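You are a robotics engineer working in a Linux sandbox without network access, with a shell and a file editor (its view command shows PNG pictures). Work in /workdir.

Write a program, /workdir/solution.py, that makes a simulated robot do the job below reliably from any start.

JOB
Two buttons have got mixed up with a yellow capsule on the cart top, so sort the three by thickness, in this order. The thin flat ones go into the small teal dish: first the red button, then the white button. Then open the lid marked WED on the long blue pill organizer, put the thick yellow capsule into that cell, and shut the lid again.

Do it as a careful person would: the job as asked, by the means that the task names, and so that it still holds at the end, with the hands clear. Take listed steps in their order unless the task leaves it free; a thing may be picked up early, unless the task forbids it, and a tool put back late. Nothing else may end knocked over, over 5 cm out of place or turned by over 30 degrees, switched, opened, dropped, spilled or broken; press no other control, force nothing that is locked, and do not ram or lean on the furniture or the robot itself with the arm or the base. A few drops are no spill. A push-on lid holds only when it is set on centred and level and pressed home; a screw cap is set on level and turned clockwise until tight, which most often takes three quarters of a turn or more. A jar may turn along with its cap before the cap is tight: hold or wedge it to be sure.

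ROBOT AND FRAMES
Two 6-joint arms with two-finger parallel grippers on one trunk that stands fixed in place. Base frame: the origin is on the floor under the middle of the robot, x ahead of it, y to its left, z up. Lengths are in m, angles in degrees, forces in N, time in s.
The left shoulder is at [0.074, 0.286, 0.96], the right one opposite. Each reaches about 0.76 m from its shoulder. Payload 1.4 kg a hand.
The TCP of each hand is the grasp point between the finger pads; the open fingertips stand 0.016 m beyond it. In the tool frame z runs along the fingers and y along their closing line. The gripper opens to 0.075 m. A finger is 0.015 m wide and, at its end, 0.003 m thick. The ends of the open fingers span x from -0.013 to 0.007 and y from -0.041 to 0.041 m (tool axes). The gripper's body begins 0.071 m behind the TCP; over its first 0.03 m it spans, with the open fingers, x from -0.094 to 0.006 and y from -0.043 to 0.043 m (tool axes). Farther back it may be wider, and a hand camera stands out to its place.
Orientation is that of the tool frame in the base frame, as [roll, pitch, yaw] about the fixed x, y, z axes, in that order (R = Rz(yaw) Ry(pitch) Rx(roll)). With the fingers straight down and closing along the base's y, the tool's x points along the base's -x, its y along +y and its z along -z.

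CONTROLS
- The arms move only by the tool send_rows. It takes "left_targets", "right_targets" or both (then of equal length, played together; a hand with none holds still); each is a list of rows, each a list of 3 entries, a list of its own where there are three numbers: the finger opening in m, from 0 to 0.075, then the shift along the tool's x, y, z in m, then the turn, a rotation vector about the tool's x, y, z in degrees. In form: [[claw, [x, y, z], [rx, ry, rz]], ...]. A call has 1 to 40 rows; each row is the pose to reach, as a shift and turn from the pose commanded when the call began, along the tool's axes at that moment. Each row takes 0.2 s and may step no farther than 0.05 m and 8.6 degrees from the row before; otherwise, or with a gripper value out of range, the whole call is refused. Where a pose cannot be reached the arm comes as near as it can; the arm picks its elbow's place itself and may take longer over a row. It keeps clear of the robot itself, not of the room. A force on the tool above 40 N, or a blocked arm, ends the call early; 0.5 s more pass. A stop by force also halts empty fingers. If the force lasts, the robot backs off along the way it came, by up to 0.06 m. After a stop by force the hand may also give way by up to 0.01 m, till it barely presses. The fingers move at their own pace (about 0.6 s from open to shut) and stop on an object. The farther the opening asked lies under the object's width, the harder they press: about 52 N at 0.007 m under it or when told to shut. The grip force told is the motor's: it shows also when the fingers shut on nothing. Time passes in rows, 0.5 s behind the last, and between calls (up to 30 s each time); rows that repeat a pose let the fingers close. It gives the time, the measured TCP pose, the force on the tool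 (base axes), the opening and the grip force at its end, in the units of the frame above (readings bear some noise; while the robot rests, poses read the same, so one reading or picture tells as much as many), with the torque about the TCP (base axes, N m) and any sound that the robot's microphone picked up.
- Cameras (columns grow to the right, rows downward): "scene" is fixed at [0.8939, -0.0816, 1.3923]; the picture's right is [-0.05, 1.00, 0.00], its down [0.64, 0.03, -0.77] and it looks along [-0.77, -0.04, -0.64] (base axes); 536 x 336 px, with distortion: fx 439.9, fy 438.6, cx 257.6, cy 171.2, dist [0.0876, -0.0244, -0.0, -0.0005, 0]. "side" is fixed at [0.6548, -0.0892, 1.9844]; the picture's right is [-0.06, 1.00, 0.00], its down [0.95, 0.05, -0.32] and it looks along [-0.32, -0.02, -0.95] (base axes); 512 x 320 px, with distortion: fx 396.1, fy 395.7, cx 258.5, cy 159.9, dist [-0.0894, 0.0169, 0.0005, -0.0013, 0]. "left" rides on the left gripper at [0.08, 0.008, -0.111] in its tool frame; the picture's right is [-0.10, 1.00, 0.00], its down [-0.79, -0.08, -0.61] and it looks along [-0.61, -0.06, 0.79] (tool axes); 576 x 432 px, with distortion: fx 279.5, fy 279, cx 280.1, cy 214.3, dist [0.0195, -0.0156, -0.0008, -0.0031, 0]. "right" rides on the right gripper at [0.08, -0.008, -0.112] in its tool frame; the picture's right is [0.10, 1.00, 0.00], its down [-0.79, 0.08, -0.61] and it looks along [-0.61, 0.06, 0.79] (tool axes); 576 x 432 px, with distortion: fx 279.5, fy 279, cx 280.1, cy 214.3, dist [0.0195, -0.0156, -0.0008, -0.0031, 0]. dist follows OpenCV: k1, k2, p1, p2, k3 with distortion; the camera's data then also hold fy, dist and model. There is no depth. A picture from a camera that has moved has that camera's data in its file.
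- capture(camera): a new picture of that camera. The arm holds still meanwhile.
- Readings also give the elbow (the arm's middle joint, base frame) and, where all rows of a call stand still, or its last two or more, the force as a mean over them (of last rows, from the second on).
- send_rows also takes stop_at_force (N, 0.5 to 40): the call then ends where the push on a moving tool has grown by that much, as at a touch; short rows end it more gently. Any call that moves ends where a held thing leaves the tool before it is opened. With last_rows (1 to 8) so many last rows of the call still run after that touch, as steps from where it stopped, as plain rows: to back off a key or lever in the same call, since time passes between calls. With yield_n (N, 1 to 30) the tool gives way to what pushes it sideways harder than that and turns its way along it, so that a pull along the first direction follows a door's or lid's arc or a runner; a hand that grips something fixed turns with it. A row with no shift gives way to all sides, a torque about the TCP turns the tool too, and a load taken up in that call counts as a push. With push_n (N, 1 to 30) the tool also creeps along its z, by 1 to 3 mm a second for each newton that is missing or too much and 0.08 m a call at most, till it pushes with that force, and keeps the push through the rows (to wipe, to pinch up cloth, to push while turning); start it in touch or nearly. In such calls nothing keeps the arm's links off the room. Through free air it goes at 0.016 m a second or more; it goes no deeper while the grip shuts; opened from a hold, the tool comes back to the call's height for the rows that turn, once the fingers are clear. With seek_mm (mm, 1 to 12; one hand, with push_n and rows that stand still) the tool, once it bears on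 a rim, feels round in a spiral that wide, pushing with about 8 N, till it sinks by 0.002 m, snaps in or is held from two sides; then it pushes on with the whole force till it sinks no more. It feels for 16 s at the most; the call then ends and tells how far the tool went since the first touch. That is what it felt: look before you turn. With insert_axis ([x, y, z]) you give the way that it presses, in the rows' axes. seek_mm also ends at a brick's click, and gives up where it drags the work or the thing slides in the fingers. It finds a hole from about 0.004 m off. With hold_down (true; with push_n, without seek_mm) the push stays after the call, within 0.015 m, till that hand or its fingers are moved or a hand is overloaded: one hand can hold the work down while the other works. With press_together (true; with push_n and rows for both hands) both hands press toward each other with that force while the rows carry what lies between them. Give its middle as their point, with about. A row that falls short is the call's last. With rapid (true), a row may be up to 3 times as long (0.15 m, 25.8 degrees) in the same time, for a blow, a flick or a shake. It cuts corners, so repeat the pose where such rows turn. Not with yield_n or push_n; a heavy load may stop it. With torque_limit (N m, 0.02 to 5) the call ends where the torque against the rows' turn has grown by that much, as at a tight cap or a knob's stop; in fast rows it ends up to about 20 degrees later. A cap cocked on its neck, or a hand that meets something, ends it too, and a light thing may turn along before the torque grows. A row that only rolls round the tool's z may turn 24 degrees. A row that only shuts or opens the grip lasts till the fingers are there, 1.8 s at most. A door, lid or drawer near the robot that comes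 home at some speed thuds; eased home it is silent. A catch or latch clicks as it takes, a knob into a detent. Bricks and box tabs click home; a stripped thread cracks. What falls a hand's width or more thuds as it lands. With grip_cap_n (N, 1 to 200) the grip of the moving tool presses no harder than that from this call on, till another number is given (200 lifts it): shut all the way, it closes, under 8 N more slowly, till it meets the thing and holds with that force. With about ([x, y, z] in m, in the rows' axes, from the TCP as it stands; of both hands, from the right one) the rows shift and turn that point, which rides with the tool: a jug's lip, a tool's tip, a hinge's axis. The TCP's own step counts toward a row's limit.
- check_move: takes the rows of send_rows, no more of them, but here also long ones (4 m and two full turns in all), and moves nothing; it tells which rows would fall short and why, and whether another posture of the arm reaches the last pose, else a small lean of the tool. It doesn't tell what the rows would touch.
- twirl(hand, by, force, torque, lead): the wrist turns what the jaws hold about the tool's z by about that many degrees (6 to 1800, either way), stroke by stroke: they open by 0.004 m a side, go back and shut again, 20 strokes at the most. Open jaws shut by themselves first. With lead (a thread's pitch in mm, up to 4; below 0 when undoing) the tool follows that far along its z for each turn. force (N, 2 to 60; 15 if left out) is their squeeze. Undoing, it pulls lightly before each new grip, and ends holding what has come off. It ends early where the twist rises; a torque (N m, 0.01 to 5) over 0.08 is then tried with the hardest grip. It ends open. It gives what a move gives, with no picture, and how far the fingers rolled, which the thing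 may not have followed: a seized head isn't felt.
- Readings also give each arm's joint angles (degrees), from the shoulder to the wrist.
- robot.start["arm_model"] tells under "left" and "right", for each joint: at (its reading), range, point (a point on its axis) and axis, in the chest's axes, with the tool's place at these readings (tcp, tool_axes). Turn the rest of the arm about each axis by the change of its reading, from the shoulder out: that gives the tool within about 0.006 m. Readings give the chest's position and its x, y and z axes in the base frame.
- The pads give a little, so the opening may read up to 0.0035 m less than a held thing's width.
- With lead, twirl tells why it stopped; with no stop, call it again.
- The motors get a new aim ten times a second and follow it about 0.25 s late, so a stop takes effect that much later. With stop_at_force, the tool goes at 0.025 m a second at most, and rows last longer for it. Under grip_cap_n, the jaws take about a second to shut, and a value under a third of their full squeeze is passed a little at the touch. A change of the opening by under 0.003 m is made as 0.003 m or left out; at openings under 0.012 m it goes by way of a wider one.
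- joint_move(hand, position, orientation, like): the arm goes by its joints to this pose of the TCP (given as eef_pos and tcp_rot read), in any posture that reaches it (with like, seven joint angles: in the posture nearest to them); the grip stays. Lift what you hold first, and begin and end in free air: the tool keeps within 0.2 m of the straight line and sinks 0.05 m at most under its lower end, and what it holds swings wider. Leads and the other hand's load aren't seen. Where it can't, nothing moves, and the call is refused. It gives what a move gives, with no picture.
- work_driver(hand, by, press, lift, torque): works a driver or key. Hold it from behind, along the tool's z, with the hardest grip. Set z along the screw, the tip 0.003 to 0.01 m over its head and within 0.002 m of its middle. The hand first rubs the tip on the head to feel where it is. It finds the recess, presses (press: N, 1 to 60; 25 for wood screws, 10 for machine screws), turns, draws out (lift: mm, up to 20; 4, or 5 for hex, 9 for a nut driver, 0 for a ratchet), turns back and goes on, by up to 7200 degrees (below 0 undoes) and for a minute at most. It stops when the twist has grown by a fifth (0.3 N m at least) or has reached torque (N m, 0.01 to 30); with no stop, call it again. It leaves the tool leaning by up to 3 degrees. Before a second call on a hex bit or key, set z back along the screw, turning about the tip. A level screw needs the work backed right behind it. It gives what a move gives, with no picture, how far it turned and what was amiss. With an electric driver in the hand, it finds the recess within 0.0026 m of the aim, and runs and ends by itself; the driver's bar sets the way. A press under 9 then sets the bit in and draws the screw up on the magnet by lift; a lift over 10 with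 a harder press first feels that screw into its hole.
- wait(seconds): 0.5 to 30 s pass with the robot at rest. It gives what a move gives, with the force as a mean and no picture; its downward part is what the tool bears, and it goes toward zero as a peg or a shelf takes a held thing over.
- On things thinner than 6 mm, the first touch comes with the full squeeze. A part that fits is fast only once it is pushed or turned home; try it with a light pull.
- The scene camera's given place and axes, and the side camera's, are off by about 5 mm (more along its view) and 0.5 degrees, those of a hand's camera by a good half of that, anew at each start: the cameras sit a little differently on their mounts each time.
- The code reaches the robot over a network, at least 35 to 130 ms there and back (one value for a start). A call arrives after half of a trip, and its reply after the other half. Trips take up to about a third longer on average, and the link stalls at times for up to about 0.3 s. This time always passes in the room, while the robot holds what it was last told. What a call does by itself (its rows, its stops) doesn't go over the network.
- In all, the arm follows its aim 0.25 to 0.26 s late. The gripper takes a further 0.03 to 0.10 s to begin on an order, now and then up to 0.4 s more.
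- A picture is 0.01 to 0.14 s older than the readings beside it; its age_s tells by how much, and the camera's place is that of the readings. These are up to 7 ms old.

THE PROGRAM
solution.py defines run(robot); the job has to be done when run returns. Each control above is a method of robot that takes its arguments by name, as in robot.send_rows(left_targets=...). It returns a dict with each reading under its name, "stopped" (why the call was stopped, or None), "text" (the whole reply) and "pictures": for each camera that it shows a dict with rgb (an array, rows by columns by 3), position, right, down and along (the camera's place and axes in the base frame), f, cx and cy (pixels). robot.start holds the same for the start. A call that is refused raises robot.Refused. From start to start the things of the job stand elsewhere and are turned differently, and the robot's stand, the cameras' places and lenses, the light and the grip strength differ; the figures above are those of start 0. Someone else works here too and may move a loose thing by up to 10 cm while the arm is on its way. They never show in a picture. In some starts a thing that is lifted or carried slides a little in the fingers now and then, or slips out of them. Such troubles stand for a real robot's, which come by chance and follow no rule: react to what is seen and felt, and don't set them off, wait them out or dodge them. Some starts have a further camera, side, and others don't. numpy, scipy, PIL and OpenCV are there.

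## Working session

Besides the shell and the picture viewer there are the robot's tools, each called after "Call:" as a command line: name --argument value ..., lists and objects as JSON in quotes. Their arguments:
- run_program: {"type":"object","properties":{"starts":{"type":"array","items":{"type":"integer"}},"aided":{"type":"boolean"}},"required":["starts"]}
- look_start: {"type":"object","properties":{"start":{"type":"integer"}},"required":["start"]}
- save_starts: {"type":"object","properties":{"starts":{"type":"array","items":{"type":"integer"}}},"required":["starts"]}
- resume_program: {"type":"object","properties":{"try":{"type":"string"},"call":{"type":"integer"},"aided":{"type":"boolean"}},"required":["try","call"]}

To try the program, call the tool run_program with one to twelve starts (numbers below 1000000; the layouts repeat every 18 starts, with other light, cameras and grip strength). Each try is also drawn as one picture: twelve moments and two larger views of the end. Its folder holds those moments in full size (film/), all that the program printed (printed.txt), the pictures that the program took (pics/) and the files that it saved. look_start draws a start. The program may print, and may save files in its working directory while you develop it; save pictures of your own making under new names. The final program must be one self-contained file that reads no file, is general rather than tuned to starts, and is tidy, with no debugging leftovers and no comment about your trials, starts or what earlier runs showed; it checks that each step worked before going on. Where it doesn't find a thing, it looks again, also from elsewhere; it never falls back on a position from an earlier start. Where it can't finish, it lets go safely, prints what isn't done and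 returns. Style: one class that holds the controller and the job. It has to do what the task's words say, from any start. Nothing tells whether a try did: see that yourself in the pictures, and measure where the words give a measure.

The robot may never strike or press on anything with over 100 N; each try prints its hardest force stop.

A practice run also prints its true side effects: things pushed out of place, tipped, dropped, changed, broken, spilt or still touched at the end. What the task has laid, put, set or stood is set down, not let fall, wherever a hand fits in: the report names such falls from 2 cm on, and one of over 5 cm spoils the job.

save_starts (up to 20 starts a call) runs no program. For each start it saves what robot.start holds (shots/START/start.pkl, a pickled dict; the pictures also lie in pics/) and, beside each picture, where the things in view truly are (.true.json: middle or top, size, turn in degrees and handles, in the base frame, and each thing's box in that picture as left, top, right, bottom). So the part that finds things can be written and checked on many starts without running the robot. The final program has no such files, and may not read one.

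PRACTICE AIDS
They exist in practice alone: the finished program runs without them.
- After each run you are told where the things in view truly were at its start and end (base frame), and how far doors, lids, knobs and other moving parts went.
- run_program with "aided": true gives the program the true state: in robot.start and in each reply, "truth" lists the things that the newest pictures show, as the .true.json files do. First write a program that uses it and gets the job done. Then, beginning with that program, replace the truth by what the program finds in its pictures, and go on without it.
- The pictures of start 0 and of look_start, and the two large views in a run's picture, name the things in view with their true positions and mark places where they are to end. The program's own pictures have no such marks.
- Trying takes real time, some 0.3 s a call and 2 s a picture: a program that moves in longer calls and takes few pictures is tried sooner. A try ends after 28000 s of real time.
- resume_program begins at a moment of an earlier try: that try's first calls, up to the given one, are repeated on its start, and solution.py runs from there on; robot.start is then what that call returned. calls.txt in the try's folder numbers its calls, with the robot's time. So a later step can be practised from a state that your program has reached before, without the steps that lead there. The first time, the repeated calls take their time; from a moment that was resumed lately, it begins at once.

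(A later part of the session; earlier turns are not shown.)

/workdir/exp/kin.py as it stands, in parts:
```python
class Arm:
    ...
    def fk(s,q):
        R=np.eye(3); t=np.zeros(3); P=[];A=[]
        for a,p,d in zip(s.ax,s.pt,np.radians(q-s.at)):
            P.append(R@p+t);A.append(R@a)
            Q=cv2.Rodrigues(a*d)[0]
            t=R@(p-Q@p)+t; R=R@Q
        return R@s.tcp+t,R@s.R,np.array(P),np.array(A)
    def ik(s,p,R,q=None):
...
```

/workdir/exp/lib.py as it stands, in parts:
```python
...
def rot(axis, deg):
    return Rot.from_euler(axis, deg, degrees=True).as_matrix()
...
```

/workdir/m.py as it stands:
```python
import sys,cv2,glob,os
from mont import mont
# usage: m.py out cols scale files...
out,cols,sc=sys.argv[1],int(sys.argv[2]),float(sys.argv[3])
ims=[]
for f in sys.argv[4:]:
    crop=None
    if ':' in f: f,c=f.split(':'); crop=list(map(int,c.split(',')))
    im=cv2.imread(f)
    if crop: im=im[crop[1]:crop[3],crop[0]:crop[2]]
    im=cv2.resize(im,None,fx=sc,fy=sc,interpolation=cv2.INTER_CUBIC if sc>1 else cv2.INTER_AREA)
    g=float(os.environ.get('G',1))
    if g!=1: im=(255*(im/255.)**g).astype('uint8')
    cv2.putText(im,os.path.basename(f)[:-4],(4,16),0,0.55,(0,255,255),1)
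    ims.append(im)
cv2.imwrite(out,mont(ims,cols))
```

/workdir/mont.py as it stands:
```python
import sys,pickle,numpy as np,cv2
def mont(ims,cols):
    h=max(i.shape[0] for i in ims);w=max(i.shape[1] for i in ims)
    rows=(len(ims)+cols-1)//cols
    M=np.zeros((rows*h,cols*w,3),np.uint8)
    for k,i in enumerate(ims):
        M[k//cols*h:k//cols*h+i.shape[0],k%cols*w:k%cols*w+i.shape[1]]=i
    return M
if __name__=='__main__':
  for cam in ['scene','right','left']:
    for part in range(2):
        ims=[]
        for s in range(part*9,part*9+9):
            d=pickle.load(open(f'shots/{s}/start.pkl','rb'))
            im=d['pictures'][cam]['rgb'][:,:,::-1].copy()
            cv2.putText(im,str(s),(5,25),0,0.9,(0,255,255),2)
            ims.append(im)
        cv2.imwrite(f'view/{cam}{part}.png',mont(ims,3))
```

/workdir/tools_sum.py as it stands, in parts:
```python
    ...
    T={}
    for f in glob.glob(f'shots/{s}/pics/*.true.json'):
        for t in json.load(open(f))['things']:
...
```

View /workdir/view/a.png

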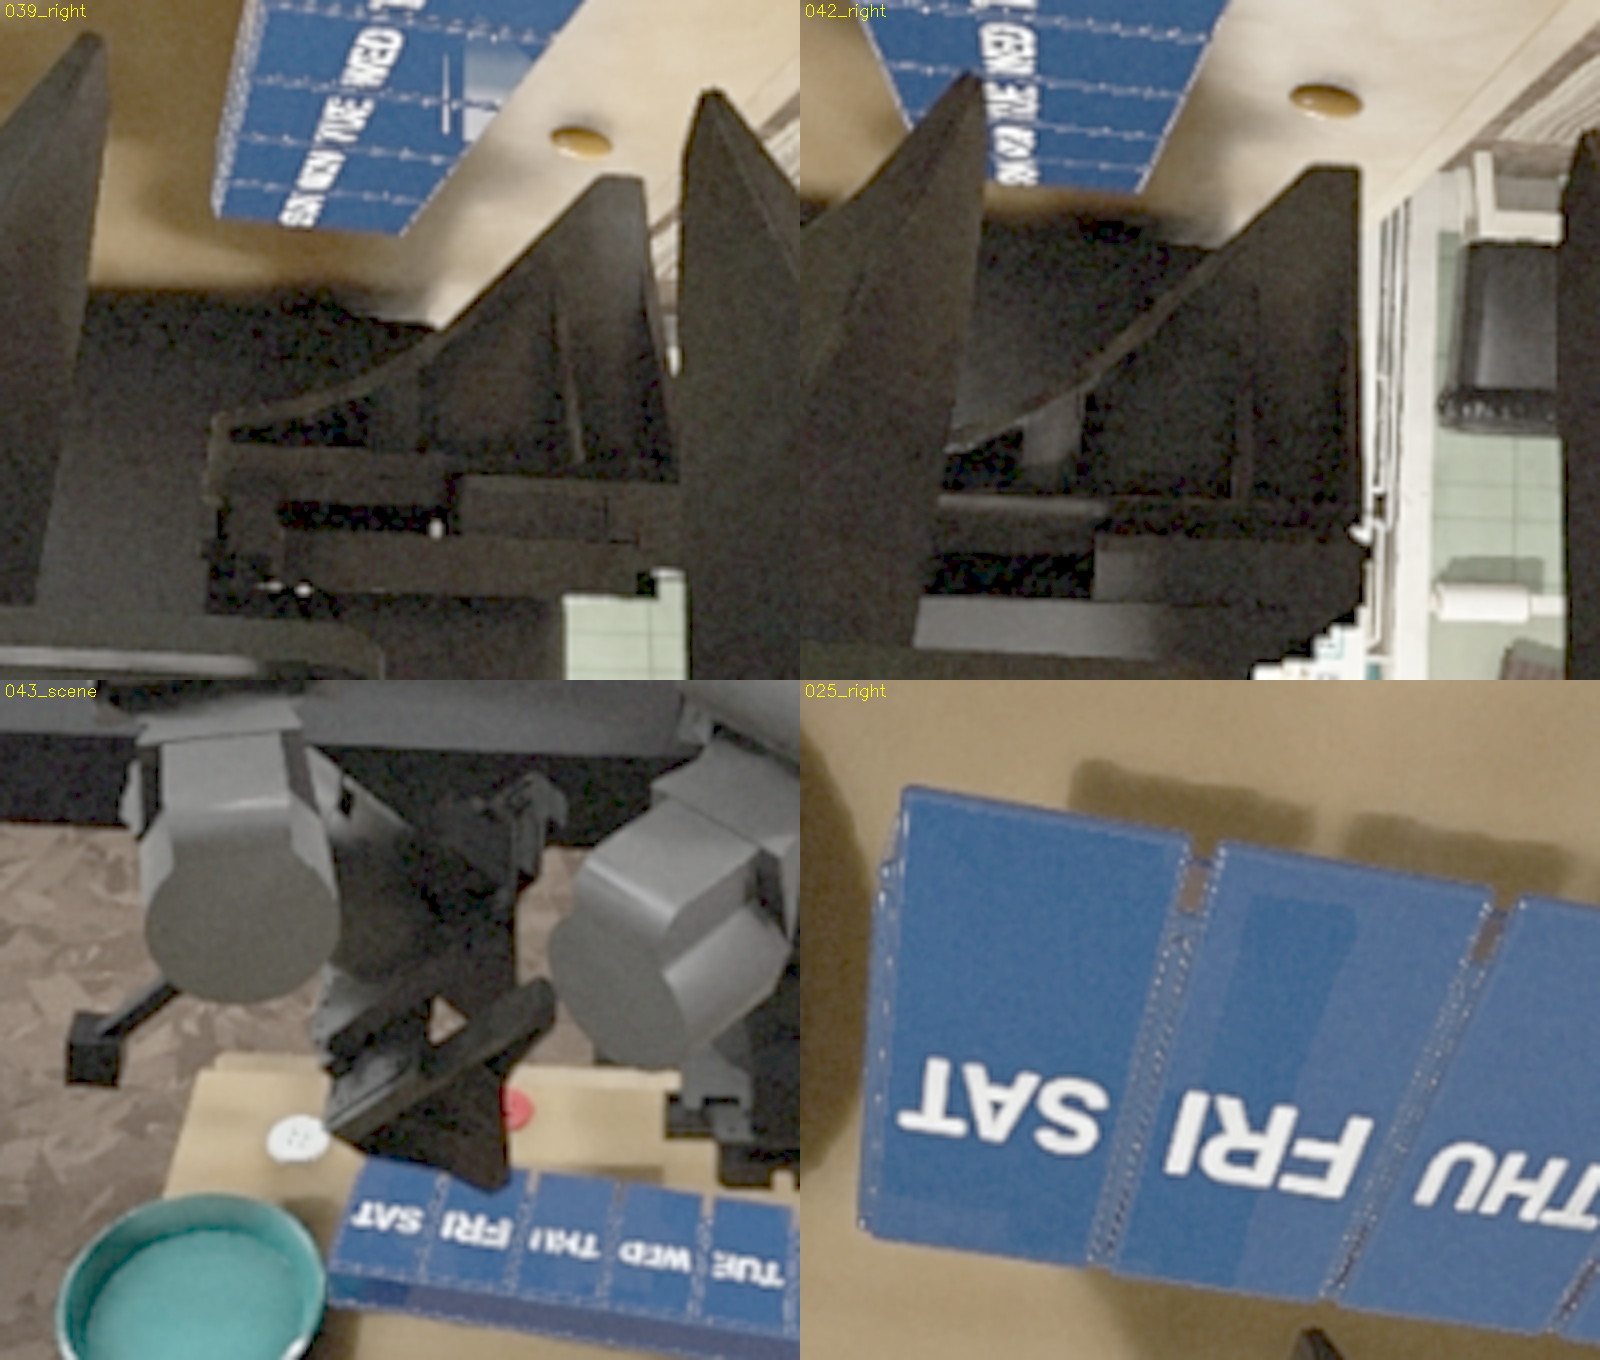

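```bash
cd /workdir
cat > fit.py <<'E'
exec(open('exp/lib.py').read())
from scipy.optimize import least_squares
from scipy import ndimage as ndi
class View:
    def __init__(s,p):
        s.rgb=p['rgb']; s.K=np.array([[p['f'],0,p['cx']],[0,p.get('fy',p['f']),p['cy']],[0,0,1]]); s.dist=np.array(p.get('dist',np.zeros(5)),float)
        s.R=Rot.from_matrix(np.array([p['right'],p['down'],p['along']]).T).as_matrix(); s.p=np.array(p['position'],float); s.f=p['f']
    def norm(s,px): return cv2.undistortPoints(np.array(px,float).reshape(-1,1,2),s.K,s.dist).reshape(-1,2)
    def pix(s,X,p=None,R=None):
        p=s.p if p is None else p; R=s.R if R is None else R
        return cv2.projectPoints((np.array(X,float).reshape(-1,3)-p)@R,np.zeros(3),np.zeros(3),s.K,s.dist)[0].reshape(-1,2)
def box(x0,x1,y0,y1,z0,z1): return np.array([[x,y,z] for x in (x0,x1) for y in (y0,y1) for z in (z0,z1)])
def ring(r,z,n=32):
    a=np.arange(n)*2*np.pi/n; return np.c_[r*np.cos(a),r*np.sin(a),np.full(n,z)]
def sphere(n=200):
    k=np.arange(n)+.5; z=1-2*k/n; a=k*2.39996323; r=np.sqrt(1-z*z); return np.c_[r*np.cos(a),r*np.sin(a),z]
def sd(pts,pieces,p,R):
    best=np.full(len(pts),1e9)
    for X in pieces:
        c=(X-p)@R; u=c[:,:2]/np.maximum(c[:,2:],0.01)
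        h=u[cv2.convexHull(u.astype(np.float32),returnPoints=False).ravel()]
        e=np.roll(h,-1,0)-h; n=np.c_[e[:,1],-e[:,0]]; n/=np.linalg.norm(n,axis=1)[:,None]+1e-12
        best=np.minimum(best,(pts@n.T-(n*h).sum(1)).max(1))
    return best
def outline(score,mask,good,reach=2.5):
    """subpixel boundary points of mask where outside is good"""
    cs=cv2.findContours(mask.astype(np.uint8),cv2.RETR_EXTERNAL,cv2.CHAIN_APPROX_NONE)[0]
    if not cs: return np.zeros((0,2))
    c=np.concatenate(cs).reshape(-1,2)
    g=cv2.GaussianBlur(mask.astype(np.float32),(0,0),1.5)
    n=-np.c_[cv2.Sobel(g,-1,1,0)[c[:,1],c[:,0]],cv2.Sobel(g,-1,0,1)[c[:,1],c[:,0]]]; n/=np.linalg.norm(n,axis=1)[:,None]+1e-9
    t=np.linspace(-reach,reach+1,15)
    P=c[:,None]+n[:,None]*t[None,:,None]
    v=ndi.map_coordinates(score,[P[...,1],P[...,0]],order=1,mode='nearest')
    hi,lo=v[:,:2].mean(1),v[:,-2:].mean(1)
    fr=np.clip((v-lo[:,None])/(hi-lo+1e-9)[:,None],0,1)
    d=t[0]+np.trapezoid(fr,t,axis=1)
    H,W=mask.shape
    o=np.round(c+n*(reach+1.5)).astype(int); ok=(o[:,0]>=0)&(o[:,0]<W)&(o[:,1]>=0)&(o[:,1]<H)&(hi>lo)
    ok[ok]=good[o[ok,1],o[ok,0]]
    return (c+n*d[:,None])[ok]
def place(pieces,x,y,yaw):
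    R=rot('z',yaw); return [X@R.T+[x,y,0.8] for X in pieces]
def big(mask,amin):
    n,l,st,_=cv2.connectedComponentsWithStats(mask.astype(np.uint8))
    return np.isin(l,[i for i in range(1,n) if st[i,4]>=amin])
def near(mask,px,rmax=45):
    n,l,st,c=cv2.connectedComponentsWithStats(mask.astype(np.uint8))
    k=[i for i in range(1,n) if st[i,4]>=30 and np.linalg.norm(c[i]-px)<rmax]
    return l==max(k,key=lambda i:st[i,4]) if k else np.zeros_like(mask)
def feats(v,T):
    raw=v.rgb.astype(np.float32); im=cv2.GaussianBlur(raw,(0,0),0.8); r,g,b=im[...,0],im[...,1],im[...,2]; S=r+g+b+15
    wood=((r-b)/S>0.07)&(r>35)&(g>0.55*r)
    R,G,B=raw[...,0],raw[...,1],raw[...,2]
    out={}
    blue=big(((b-r)/S>0.08)&((b-g)/S>0.07),150)
    out['org']=v.norm(outline(B-R,blue,wood))
    m=near(((r-g)/S>0.28),v.pix(T['red'])[0]); o=outline(-G,m,wood)
    if len(o)>20: out['red']=v.norm(o)
    m=near((b>0.75*r)&(b<1.1*r)&(b>110),v.pix(T['white'])[0]); o=outline(B,m,wood)
    if len(o)>20: out['white']=v.norm(o)
    m=near(((g-r)/S>0.06)&((b-g)/S<0.04),v.pix(T['dish'])[0],90); o=outline(G+B-2*R,m,wood)
    if len(o)>20: out['dish']=v.norm(o)
    return out
def shapes(g):
    bx,by,z0,lf,lb,ly,lz,br,bh,dr,dh,dr0=g
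    return dict(org=[box(-bx,bx,-by,by,z0,0.024),box(lf,lb,-ly,ly,0.0245,lz)],red=[np.r_[ring(br,0),ring(br,bh)]],white=[np.r_[ring(br,0),ring(br,bh)]],dish=[np.r_[ring(dr0,0),ring(dr,dh)]])
G0=np.array([0.026,0.126,0,-0.036,0.026,0.1235,0.0275,0.0125,0.004,0.0495,0.021,0.04])
E
cat > t.py <<'E'
exec(open('fit.py').read())
L=pickle.load(open('runs/003_start0/log.pkl','rb'))[:25]+pickle.load(open('runs/002_start0/log.pkl','rb'))[1:]
T=dict(org=[0.47,-0.027,0.8],red=[0.356,-0.119,0.8],white=[0.379,-0.207,0.8],dish=[0.47,-0.217,0.8])
last={};D=[]
for tag,o in L:
    last.update(o)
    for h in ('left','right'):
        if h in o['pictures']:
            v=View(o['pictures'][h]); tcp=np.array(last[h+'_eef_pos']); Rt=Rot.from_euler('xyz',last[h+'_tcp_rot'],degrees=True).as_matrix()
            D.append((h,v,tcp,Rt,feats(v,T),last[h+'_joint angles']))
def cam(v,tcp,e):
    Q=Rot.from_rotvec(e[3:],degrees=True).as_matrix(); return tcp+e[:3]/1000+Q@(v.p-tcp),Q@v.R
def res(e,d,g):
    h,v,tcp,Rt,F,q=d; p,R=cam(v,tcp,e); S=shapes(g)
    return np.concatenate([sd(F[k],place(S[k],*T[k][:2],0),p,R)*v.f for k in F])
E=[]
for d in D:
    e=np.zeros(6)
    for sc in (8,2,0.7): e=least_squares(res,e,args=(d,G0),loss='cauchy',f_scale=sc,diff_step=None,x_scale=1).x
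    E.append(e)
g=G0.copy()
for it in range(6):
    g=least_squares(lambda g:np.r_[np.concatenate([res(e,d,g/1000) for e,d in zip(E,D)]),(g-G0*1000)*1.0],g*1000,loss='cauchy',f_scale=0.7).x/1000
    E=[least_squares(res,e,args=(d,g),loss='cauchy',f_scale=0.7).x for e,d in zip(E,D)]
print(g*1000)
ims=[]
np.set_printoptions(precision=1)
for e,d in zip(E,D):
    h,v,tcp,Rt,F,q=d
    print(h[0],np.round(tcp,3).tolist(),'e',e,'tool',Rt.T@e[:3],Rt.T@e[3:],'med',round(np.median(abs(res(e,d,g))),2),list(F),np.round(q).astype(int))
pickle.dump((D,E,g),open('cal0.pkl','wb'))
E
python3 t.py
```

```text
[ 24.9511 125.9429  -0.188  -35.7765  25.5482 124.3748  25.5922  12.6705   2.1544  50.2386  20.1555  33.8129]
l [0.269, 0.048, 1.016] e [-8.3  5.5  4.5  1.5 -0.1  1.4] tool [ 8.3  5.5 -4.5] [-1.5 -0.1 -1.4] med 0.22 ['org', 'red', 'white', 'dish'] [45 20  0 73 87 90 45]
r [0.322, -0.228, 1.016] e [ 3.6 -0.8 -2.  -0.2  2.5  2.7] tool [-3.6 -0.8  2. ] [ 0.1  2.5 -2.7] med 0.33 ['org', 'red', 'white', 'dish'] [13  9  0 86 84 90 13]
l [0.377, -0.028, 0.93] e [-8.   6.7  2.2  1.4  0.1  1.3] tool [ 7.4  6.7 -3.6] [-1.6  0.1 -1. ] med 0.18 ['org', 'red', 'white', 'dish'] [45 44  0 54 74 97 44]
l [0.405, -0.026, 0.889] e [-7.6  6.4  2.8  1.4  0.2  1.4] tool [ 6.9  6.5 -4. ] [-1.6  0.2 -1.1] med 0.17 ['org', 'red', 'white', 'dish'] [42 50  0 52 70 97 42]
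l [0.486, -0.03, 0.862] e [-8.8  8.2 -1.8  0.5  0.5  0.6] tool [ 8.5  8.2 -2.9] [-0.8  0.5 -0.3] med 0.16 ['org', 'dish'] [ 41  51   0  60  46 108  37]
l [0.418, -0.027, 0.862] e [-7.9  6.1 -3.   1.8 -0.2  2. ] tool [ 8.4  6.  -1.2] [-2.5 -0.1 -0.9] med 0.2 ['org', 'red', 'dish'] [ 46  38   0  81  39 111  42]
l [0.408, -0.026, 0.852] e [-5.   5.7 -7.2  1.7  0.2  2.8] tool [8.6 5.7 1.7] [-3.2  0.2 -0.8] med 0.15 ['org', 'red'] [ 51  32   0 100  17 123  42]
l [0.377, -0.028, 0.839] e [-4.6  6.1  3.2  1.7 -0.3  1.7] tool [ 4.6  6.1 -3.3] [-1.8 -0.3 -1.7] med 0.23 ['org', 'red', 'white', 'dish'] [42 54  0 57 68 90 42]
l [0.377, -0.025, 0.83] e [-5.3  5.8 -1.7  2.   0.   2.6] tool [ 5.6  5.8 -0.1] [-2.8  0.  -1.8] med 0.21 ['org', 'red'] [ 47  41   0  83  43 104  45]
l [0.378, -0.027, 0.851] e [-6.9  9.3 -0.   1.8  0.2  1.9] tool [10.   4.7 -3.5] [-2.   1.1 -1.3] med 0.17 ['org', 'red', 'white'] [46 37  0 85 40 96 16]
r [0.377, -0.128, 0.929] e [ 4.2 -5.5 -5.6 -1.5  2.1  2.7] tool [-3.2 -5.5  6.2] [ 1.   2.2 -2.9] med 0.15 ['org', 'red', 'white', 'dish'] [27 20  0 91 60 94 27]
r [0.488, -0.125, 0.87] e [ 1.8 -4.3 -3.3 -0.6  1.5  3.2] tool [-1.2 -4.3  3.6] [-0.   1.5 -3.3] med 0.26 ['org', 'dish'] [22 46  0 64 60 94 21]
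r [0.498, -0.078, 0.866] e [ 2.4 -5.2 -4.4 -1.8 -1.2  2.8] tool [ 1.6 -5.7  4.1] [ 1.3 -0.2 -3.2] med 0.2 ['org'] [27 49  0 60 55 90 -2]
l [0.357, -0.0, 0.962] e [-7.4  5.2  4.9  1.5 -0.1  1.4] tool [ 7.3  5.1 -5. ] [-1.5 -0.1 -1.3] med 0.23 ['org', 'red', 'white', 'dish'] [41 44  0 47 88 90 41]
l [0.368, -0.001, 0.913] e [-6.4  6.4  5.2  1.4  0.2  1.3] tool [ 6.3  6.3 -5.4] [-1.5  0.2 -1.3] med 0.19 ['org', 'red', 'white', 'dish'] [41 45  0 57 77 90 40]
l [0.358, 0.002, 0.872] e [-5.   6.4  3.2  1.8 -0.3  2. ] tool [ 5.   6.4 -3.1] [-1.8 -0.2 -2. ] med 0.25 ['org', 'red', 'white', 'dish'] [41 45  0 67 68 90 41]
l [0.358, 0.003, 0.872] e [-5.4  5.8  3.4  1.8 -0.5  2. ] tool [ 5.4  5.8 -3.3] [-1.8 -0.4 -2.1] med 0.28 ['org', 'red', 'white', 'dish'] [41 45  0 67 69 90 41]
l [0.348, 0.001, 0.894] e [-8.   7.8 -1.5  1.3  0.1  1.4] tool [ 7.9  7.8 -2. ] [-1.7  0.1 -0.7] med 0.21 ['org', 'red', 'white', 'dish'] [ 49  25   0  94  45 108  46]
r [0.378, -0.221, 0.921] e [ 0.4  3.2 -3.3 -0.2  1.7  2.8] tool [-1.9 -0.3  4.2] [-2.6  0.2 -2. ] med 0.28 ['org', 'red', 'white', 'dish'] [ 12  11   0 105  60  71 -77]
r [0.381, -0.151, 0.903] e [-2.1  1.1 -3.  -0.9  0.   2.2] tool [0.8 2.2 3.1] [-1.3  0.9 -1.8] med 0.38 ['org', 'red'] [ 16  13   0 110  46  57 -71]
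```

Call:
save_starts --starts '[100,101,102,103,104,105,106,107,108,109,110,111,112,113,114,115,116,117,118,119]'

```text
shots/100: start.pkl, pics/000_scene.true.json, pics/000_right.true.json, pics/000_left.true.json, pics/000_side.true.json
shots/101: start.pkl, pics/000_scene.true.json, pics/000_right.true.json, pics/000_left.true.json, pics/000_side.true.json
shots/102: start.pkl, pics/000_scene.true.json, pics/000_right.true.json, pics/000_left.true.json, pics/000_side.true.json
shots/103: start.pkl, pics/000_scene.true.json, pics/000_right.true.json, pics/000_left.true.json, pics/000_side.true.json
shots/104: start.pkl, pics/000_scene.true.json, pics/000_right.true.json, pics/000_left.true.json, pics/000_side.true.json
shots/105: start.pkl, pics/000_scene.true.json, pics/000_right.true.json, pics/000_left.true.json, pics/000_side.true.json
shots/106: start.pkl, pics/000_scene.true.json, pics/000_right.true.json, pics/000_left.true.json, pics/000_side.true.json
shots/107: start.pkl, pics/000_scene.true.json, pics/000_right.true.json, pics/000_left.true.json, pics/000_side.true.json
shots/108: start.pkl, pics/000_scene.true.json, pics/000_right.true.json, pics/000_left.true.json, pics/000_side.true.json
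shots/109: start.pkl, pics/000_scene.true.json, pics/000_right.true.json, pics/000_left.true.json, pics/000_side.true.json
shots/110: start.pkl, pics/000_scene.true.json, pics/000_right.true.json, pics/000_left.true.json, pics/000_side.true.json
shots/111: start.pkl, pics/000_scene.true.json, pics/000_right.true.json, pics/000_left.true.json, pics/000_side.true.json
shots/112: start.pkl, pics/000_scene.true.json, pics/000_right.true.json, pics/000_left.true.json, pics/000_side.true.json
shots/113: start.pkl, pics/000_scene.true.json, pics/000_right.true.json, pics/000_left.true.json, pics/000_side.true.json
shots/114: start.pkl, pics/000_scene.true.json, pics/000_right.true.json, pics/000_left.true.json, pics/000_side.true.json
shots/115: start.pkl, pics/000_scene.true.json, pics/000_right.true.json, pics/000_left.true.json, pics/000_side.true.json
shots/116: start.pkl, pics/000_scene.true.json, pics/000_right.true.json, pics/000_left.true.json, pics/000_side.true.json
shots/117: start.pkl, pics/000_scene.true.json, pics/000_right.true.json, pics/000_left.true.json, pics/000_side.true.json
shots/118: start.pkl, pics/000_scene.true.json, pics/000_right.true.json, pics/000_left.true.json, pics/000_side.true.json
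shots/119: start.pkl, pics/000_scene.true.json, pics/000_right.true.json, pics/000_left.true.json, pics/000_side.true.json
```

Call:
save_starts --starts '[120,121,122,123,124,125,126,127,128,129,130,131,132,133,134,135,136,137,138,139]'

```text
shots/120: start.pkl, pics/000_scene.true.json, pics/000_right.true.json, pics/000_left.true.json, pics/000_side.true.json
shots/121: start.pkl, pics/000_scene.true.json, pics/000_right.true.json, pics/000_left.true.json, pics/000_side.true.json
shots/122: start.pkl, pics/000_scene.true.json, pics/000_right.true.json, pics/000_left.true.json, pics/000_side.true.json
shots/123: start.pkl, pics/000_scene.true.json, pics/000_right.true.json, pics/000_left.true.json, pics/000_side.true.json
shots/124: start.pkl, pics/000_scene.true.json, pics/000_right.true.json, pics/000_left.true.json, pics/000_side.true.json
shots/125: start.pkl, pics/000_scene.true.json, pics/000_right.true.json, pics/000_left.true.json, pics/000_side.true.json
shots/126: start.pkl, pics/000_scene.true.json, pics/000_right.true.json, pics/000_left.true.json, pics/000_side.true.json
shots/127: start.pkl, pics/000_scene.true.json, pics/000_right.true.json, pics/000_left.true.json, pics/000_side.true.json
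shots/128: start.pkl, pics/000_scene.true.json, pics/000_right.true.json, pics/000_left.true.json, pics/000_side.true.json
shots/129: start.pkl, pics/000_scene.true.json, pics/000_right.true.json, pics/000_left.true.json, pics/000_side.true.json
shots/130: start.pkl, pics/000_scene.true.json, pics/000_right.true.json, pics/000_left.true.json, pics/000_side.true.json
shots/131: start.pkl, pics/000_scene.true.json, pics/000_right.true.json, pics/000_left.true.json, pics/000_side.true.json
shots/132: start.pkl, pics/000_scene.true.json, pics/000_right.true.json, pics/000_left.true.json, pics/000_side.true.json
shots/133: start.pkl, pics/000_scene.true.json, pics/000_right.true.json, pics/000_left.true.json, pics/000_side.true.json
shots/134: start.pkl, pics/000_scene.true.json, pics/000_right.true.json, pics/000_left.true.json, pics/000_side.true.json
shots/135: start.pkl, pics/000_scene.true.json, pics/000_right.true.json, pics/000_left.true.json, pics/000_side.true.json
shots/136: start.pkl, pics/000_scene.true.json, pics/000_right.true.json, pics/000_left.true.json, pics/000_side.true.json
shots/137: start.pkl, pics/000_scene.true.json, pics/000_right.true.json, pics/000_left.true.json, pics/000_side.true.json
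shots/138: start.pkl, pics/000_scene.true.json, pics/000_right.true.json, pics/000_left.true.json, pics/000_side.true.json
shots/139: start.pkl, pics/000_scene.true.json, pics/000_right.true.json, pics/000_left.true.json, pics/000_side.true.json
```

```bash
cd /workdir
cat > t.py <<'E'
exec(open('fit.py').read())
import glob,os
from mont import mont
def truth(s):
    T={}
    for f in glob.glob(f'shots/{s}/pics/*.true.json'):
        for t in json.load(open(f))['things']:
            if 'centre' in t: T[(t['name'],tuple(t['centre']))]=t
    return list(T.values())
ims=[];n=0
for s in sorted(map(int,os.listdir('shots'))):
    d=pickle.load(open(f'shots/{s}/start.pkl','rb'))
    if 'side' not in d['pictures']: n+=1
    cap=[t for t in truth(s) if 'capsule' in t['name']][0]
    for cam in ['left','scene']:
        v=View(d['pictures'][cam]); u=v.pix(cap['centre'])[0]
        w=64 if cam=='left' else 32
        c=cv2.getRectSubPix(v.rgb,(w,w),tuple(u))
        c=cv2.resize(c,(128,128),interpolation=cv2.INTER_CUBIC)[:,:,::-1].copy(); cv2.putText(c,str(s),(2,12),0,0.45,(255,255,0),1)
        ims.append(c)
print(n)
cv2.imwrite('view/a.png',mont(ims,12))
E
python3 t.py
```

```text
0
```

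View /workdir/view/a.png

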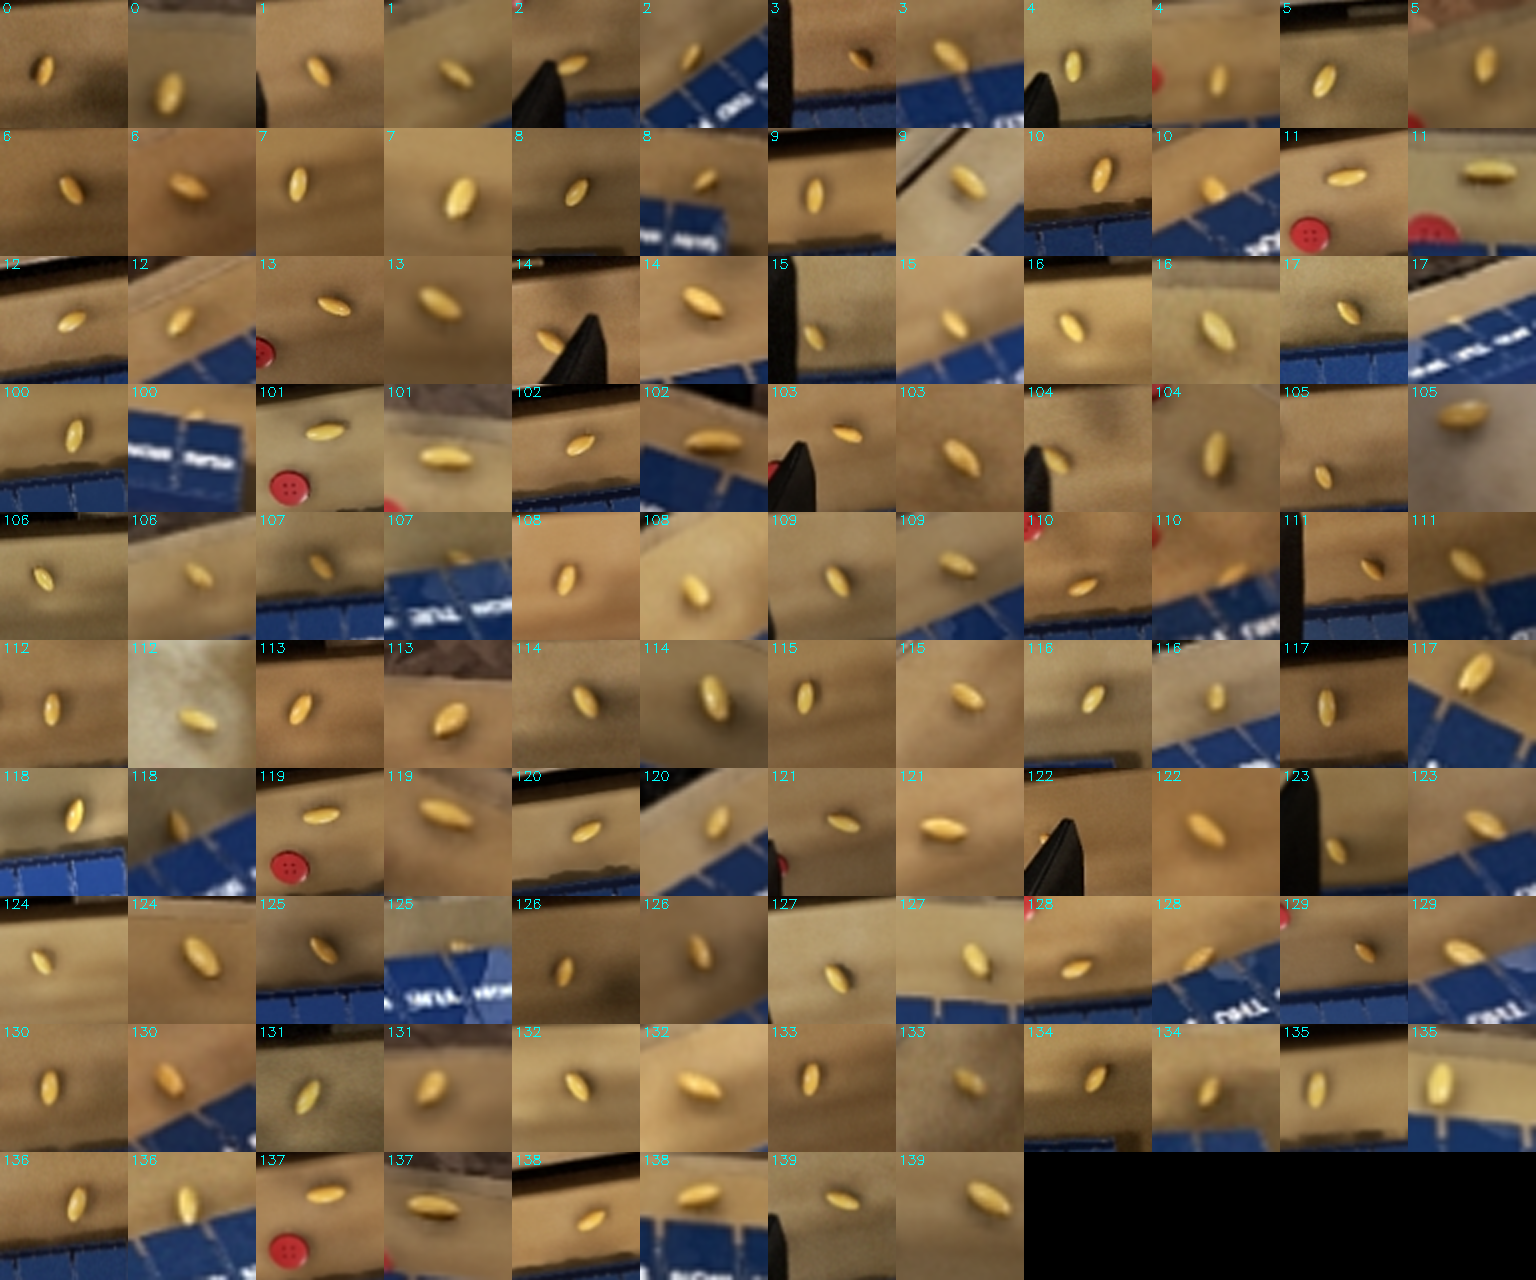

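```bash
cd /workdir; cat > t.py <<'E'
exec(open('fit.py').read())
from mont import mont
D,E,g=pickle.load(open('cal0.pkl','rb'))
ims=[]
def add(rgb,u):
    c=cv2.getRectSubPix(rgb,(80,80),tuple(u)).astype(np.float32)
    im=cv2.GaussianBlur(c,(0,0),0.8); r,g,b=[im[...,i] for i in range(3)]
    Y=(r+g)/2-b; s=Y/((r+g)/2+b+10)
    row=[c[:,:,::-1]]
    a=Y/np.median(Y)-1; bb=s/np.median(s)-1
    for f in (a,bb,(a+2*bb)/2):
        row.append(np.repeat(np.clip(100+250*f,0,255)[...,None],3,2))
    ims.append(cv2.resize(np.hstack(row).astype(np.uint8),None,fx=1.6,fy=1.6,interpolation=cv2.INTER_CUBIC))
for (h,v,tcp,Rt,F,q),e in zip(D,E):
    Q=Rot.from_rotvec(e[3:],degrees=True).as_matrix(); p,R=tcp+e[:3]/1000+Q@(v.p-tcp),Q@v.R
    u=v.pix([0.38,0.039,0.805],p,R)[0]
    if 20<u[0]<556 and 20<u[1]<200: add(v.rgb,u)
for s in [3,107,111,125,129,121,126,15,123]:
    d=pickle.load(open(f'shots/{s}/start.pkl','rb'))
    cap=[t for t in json.load(open(f'shots/{s}/pics/000_left.true.json'))['things'] if 'capsule' in t['name']][0]
    v=View(d['pictures']['left']); add(v.rgb,v.pix(cap['centre'])[0])
cv2.imwrite('view/a.png',mont(ims,3))
E
python3 t.py
```

```text
(no output)
```

View /workdir/view/a.png

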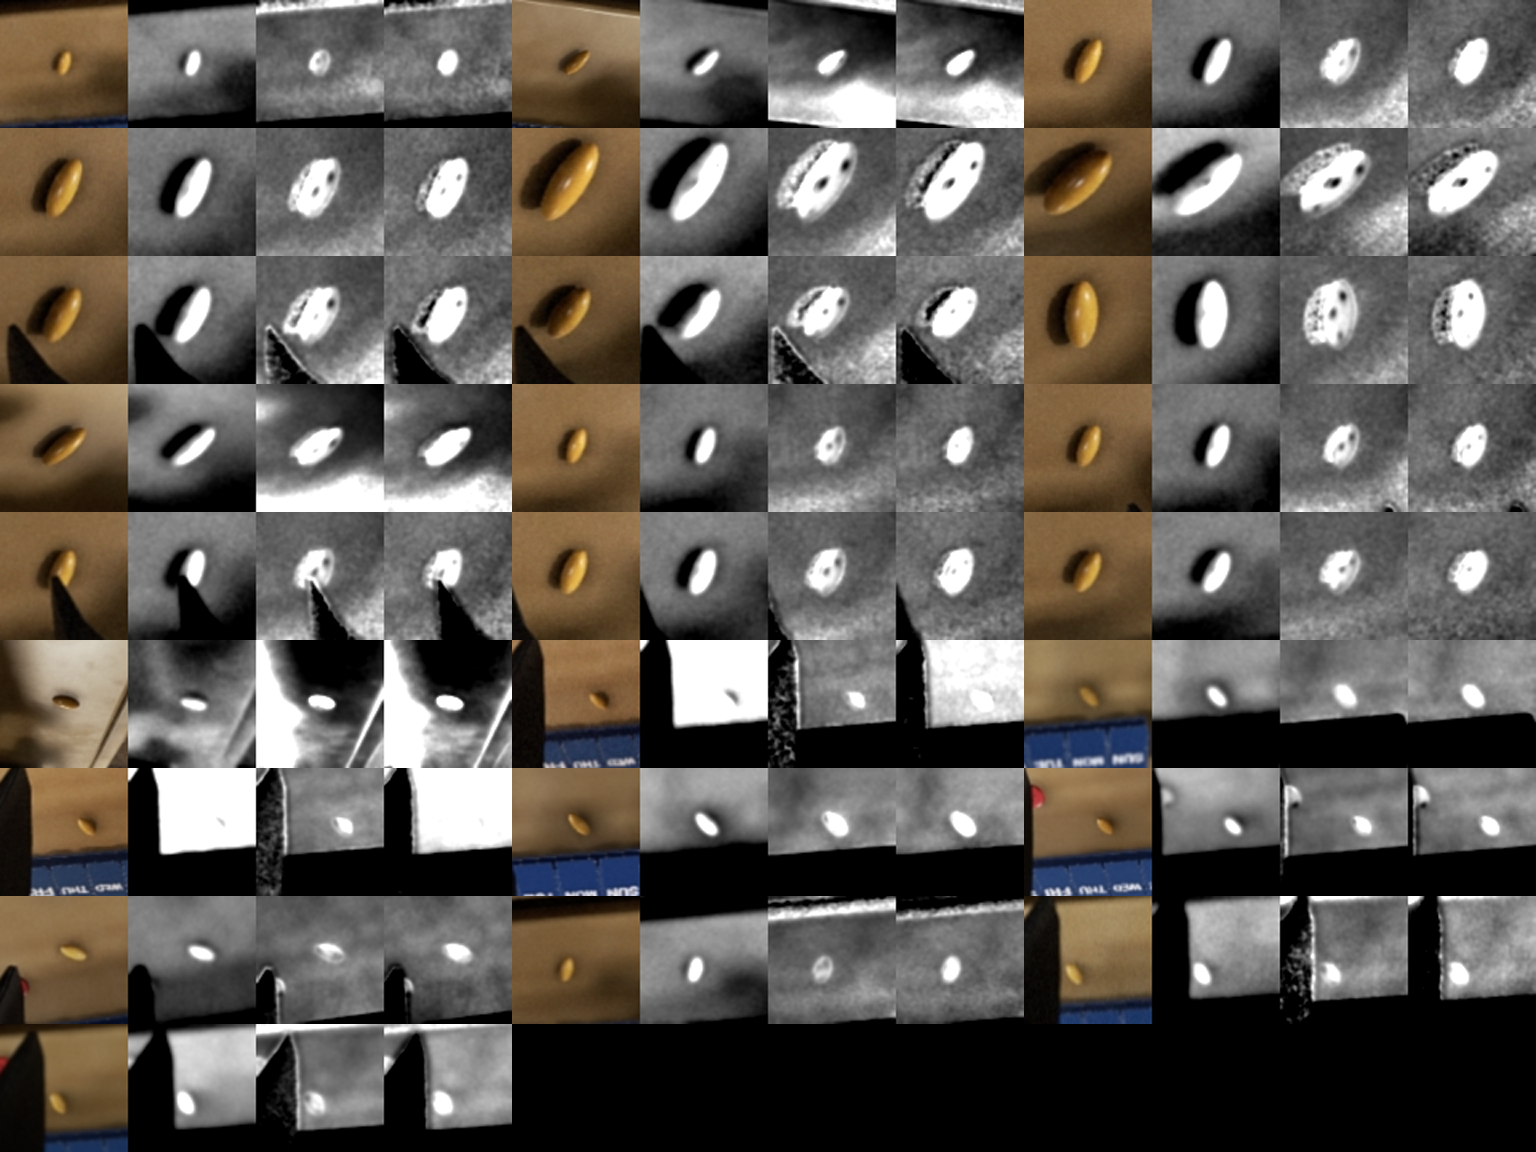

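```bash
cd /workdir; cat > t.py <<'E'
exec(open('fit.py').read());exec(open('exp/kin.py').read())
import re
L=pickle.load(open('runs/003_start0/log.pkl','rb'))
A={h:Arm(L[0][1],h) for h in ('left','right')}
prev={h:A[h].at for h in A}
np.set_printoptions(precision=1)
for l in open('runs/003_start0/printed.txt'):
    m=re.search(r' (left|right) p=\[(.*?)\] err=\[(.*?)\] rerr=\[(.*?)\].*q=\[(.*?)\]',l)
    if not m: continue
    h=m[1]; p,e,r=[np.array(m[i].split(),float) for i in (2,3,4)]; q=np.array(m[5].split(','),float)[A[h].use]
    tp,tR,_,_=A[h].fk(q)
    qc,_=A[h].ik(tp-e/1000,Rot.from_rotvec(-r,degrees=True).as_matrix()@tR,q)
    print(h[0],'moved',q-prev[h],'lag',qc-q); prev[h]=q
# finger outline in tool frame, from closed and open pictures
L=pickle.load(open('runs/002_start0/log.pkl','rb'))
last={}
for tag,o in L:
    last.update(o)
    if 'left' in o['pictures'] and last['left_finger_gap']<0.01:
        v=View(o['pictures']['left']); tcp=np.array(last['left_eef_pos']); Rt=Rot.from_euler('xyz',last['left_tcp_rot'],degrees=True).as_matrix()
        c=Rt.T@(v.p-tcp); Rc=Rt.T@v.R
        im=cv2.GaussianBlur(v.rgb.astype(np.float32),(0,0),0.6); dark=im.max(2)<50
        for row in list(range(178,200,2))+list(range(200,300,10)):
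            k=np.nonzero(dark[row,190:360])[0]+190
            if len(k)==0: continue
            d=np.c_[v.norm([[k[0]-.5,row],[k[-1]+.5,row]]),[1,1]]@Rc.T
            print(row,[(c+a*(0.005-c[0])/a[0])*1000 for a in d])
        tips=[]
T={'left':[],'right':[]}
import os
for s in sorted(map(int,os.listdir('shots'))):
    d=pickle.load(open(f'shots/{s}/start.pkl','rb'))
    for h in T:
        v=View(d['pictures'][h]); tcp=np.array(d[h+'_eef_pos']); Rt=Rot.from_euler('xyz',d[h+'_tcp_rot'],degrees=True).as_matrix()
        T[h].append(np.r_[1000*Rt.T@(v.p-tcp),Rot.from_matrix(Rt.T@v.R).as_rotvec(degrees=True),v.f,v.K[0,2],v.K[1,2],v.rgb.shape[:2]])
for h in T: print(h,np.mean(T[h],0),np.std(T[h],0))
E
python3 t.py
```

```text
r moved [-12.9  -6.4  11.1  -4.1   0.2 -12.7] lag [-0.1 -0.3 -0.1  0.1  0.1 -0.2]
l moved [ -0.4  24.7 -19.6 -12.5   6.6  -0.6] lag [-0.1  0.5  0.  -0.1  0.3 -0.1]
l moved [-2.4  6.2 -1.7 -4.4  0.  -2.3] lag [-0.2  0.8 -0.9  0.  -0.  -0.4]
l moved [ -1.5   0.1   8.4 -24.6  11.8  -5. ] lag [-0.2 -0.1  0.7 -0.7  0.5 -0.4]
l moved [  5.4 -12.1  20.8  -6.3   2.2   4.8] lag [ 0.2 -0.7  0.4 -0.3  0.6  0.5]
l moved [  5.   -6.6  18.9 -22.4  12.4   0.1] lag [ 0.2 -0.7  0.5 -0.5  0.4 -0.3]
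l moved [ -8.7  22.6 -43.2  51.3 -32.6   0.6] lag [-0.3  1.1 -1.2  0.7 -0.5 -0.4]
l moved [  4.7 -13.9  26.5 -25.2  13.7   2.7] lag [ 0.2 -0.6 -0.2  0.2  0.4  0.4]
l moved [ -0.6  -3.5   1.3  -3.3  -8.2 -29.4] lag [-0.2 -0.9  0.4 -0.1 -0.5 -0.3]
l moved [-13.7 -16.2   2.7  24.8  -0.6  16.4] lag [-0.4 -1.  -0.3  0.3 -0.  -0. ]
r moved [ 27.2  17.4  -6.2 -20.3   4.5  26.6] lag [ 0.2  0.5  0.  -0.4  0.2  0.3]
r moved [ -5.6  25.9 -27.2   0.3  -0.4  -5.5] lag [-0.3  0.6 -0.1  0.  -0.4 -0.3]
r moved [  5.2   2.7  -3.5  -4.5  -4.5 -23.7] lag [ 0.1  0.7 -0.2 -0.2 -0.2 -0.6]
r moved [ -1.  -14.8  30.9  -3.4   0.9  27.2] lag [-0.3  0.5  1.4  0.6 -0.4  0.6]
r moved [  4.2 -14.9  22.6 -23.2   8.1   3.6] lag [-0.4  0.8  0.9 -1.1  1.3 -0.2]
r moved [ -1.9  -1.2   0.8  -0.2 -10.8 -39.1] lag [-0.1  0.1  0.3 -1.4 -1.7 -0.6]
r moved [-15.9 -11.1 -10.3  26.8 -12.1 -35.2] lag [-0.3 -0.2 -0.9  0.4 -0.4 -0.4]
l moved [  8.3  32.3 -30.9   5.5  -5.1   8.7] lag [ 0.2  0.9 -1.1  0.7 -0.3  0.5]
r moved [  2.   21.4 -13.4  -5.  -19.  -26.3] lag [ 0.2  0.4 -0.6  0.5 -0.3 -0.3]
r moved [  0.9  -7.8  19.3 -15.8  -9.2   3.2] lag [ 0.2 -1.   0.6  0.  -0.4  0.2]
r moved [ -3.1 -13.4  -6.1  21.2  27.6  22.4] lag [-0.  -0.4 -0.7  0.1  0.3  0.3]
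l moved [  9.9 -21.3  42.9 -52.2  32.6   1.1] lag [ 0.2 -0.9  0.5 -0.6  0.4 -0.6]
l moved [ 1.1  0.2  4.  -6.2  1.2  0.4] lag [ 0.1  1.3  0.8 -0.5 -0.1  0.1]
l moved [-5.   6.1 -9.2 -0.5 -2.6 -5. ] lag [-0.4  1.6 -0.3  1.  -0.5 -0.4]
l moved [ 4.9 -4.1  9.5 -0.3  1.9  4.8] lag [ 0.2 -0.7  0.5  0.2  0.7  0.3]
178 [array([ 5. , 12.6, 15.6]), array([ 5. , 15.1, 15.2])]
180 [array([ 5. , 12.9, 13.5]), array([ 5. , 14.9, 13.2])]
182 [array([ 5. , -4.1, 14.3]), array([ 5. , 14.8, 11.3])]
184 [array([ 5. , -4.6, 12.4]), array([ 5. , -1. , 11.8])]
186 [array([ 5. , -5.1, 10.6]), array([ 5. , -0.5,  9.8])]
188 [array([ 5. , -5.1,  8.7]), array([ 5. , -0. ,  7.9])]
190 [array([ 5. , -5.5,  6.9]), array([ 5. , -0. ,  6.1])]
192 [array([ 5. , -6. ,  5.1]), array([5. , 0.5, 4.2])]
194 [array([ 5. , -6.4,  3.4]), array([5. , 0.9, 2.3])]
196 [array([ 5. , -6.4,  1.7]), array([5. , 1.4, 0.6])]
198 [array([ 5. , -6.8,  0. ]), array([ 5. ,  1.4, -1.1])]
200 [array([ 5. , -7.2, -1.6]), array([ 5. ,  1.8, -2.9])]
210 [array([ 5. , -8.8, -9.3]), array([  5. ,   3.9, -10.9])]
220 [array([  5. , -11.5, -16.2]), array([  5. ,   7.1, -18.4])]
230 [array([  5. , -14.5, -22.5]), array([  5. ,   9.9, -25.2])]
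240 [array([  5. , -16.8, -28.3]), array([  5. ,  29. , -33.1])]
250 [array([  5. , -34.2, -32.2]), array([  5. ,  14.6, -37. ])]
260 [array([  5. , -20.9, -38.7]), array([  5. ,  16.8, -42.2])]
270 [array([  5. , -22.7, -43.4]), array([  5. ,  18.5, -47. ])]
280 [array([  5. , -24.4, -47.8]), array([  5. ,  18.8, -51.3])]
290 [array([  5. , -25.3, -51.9]), array([  5. ,  18.7, -55.2])]
left [  79.9    7.9 -111.1  -28.4  -31.4   91.8  279.5  280.1  214.3  432.   576. ] [1.1 1.2 0.2 0.1 0.1 0.1 0.  0.  0.  0.  0. ]
right [  80.    -7.8 -111.4  -30.6  -27.7   81.1  279.5  280.1  214.3  432.   576. ] [0.5 0.5 0.2 0.1 0.1 0.1 0.  0.  0.  0.  0. ]
```

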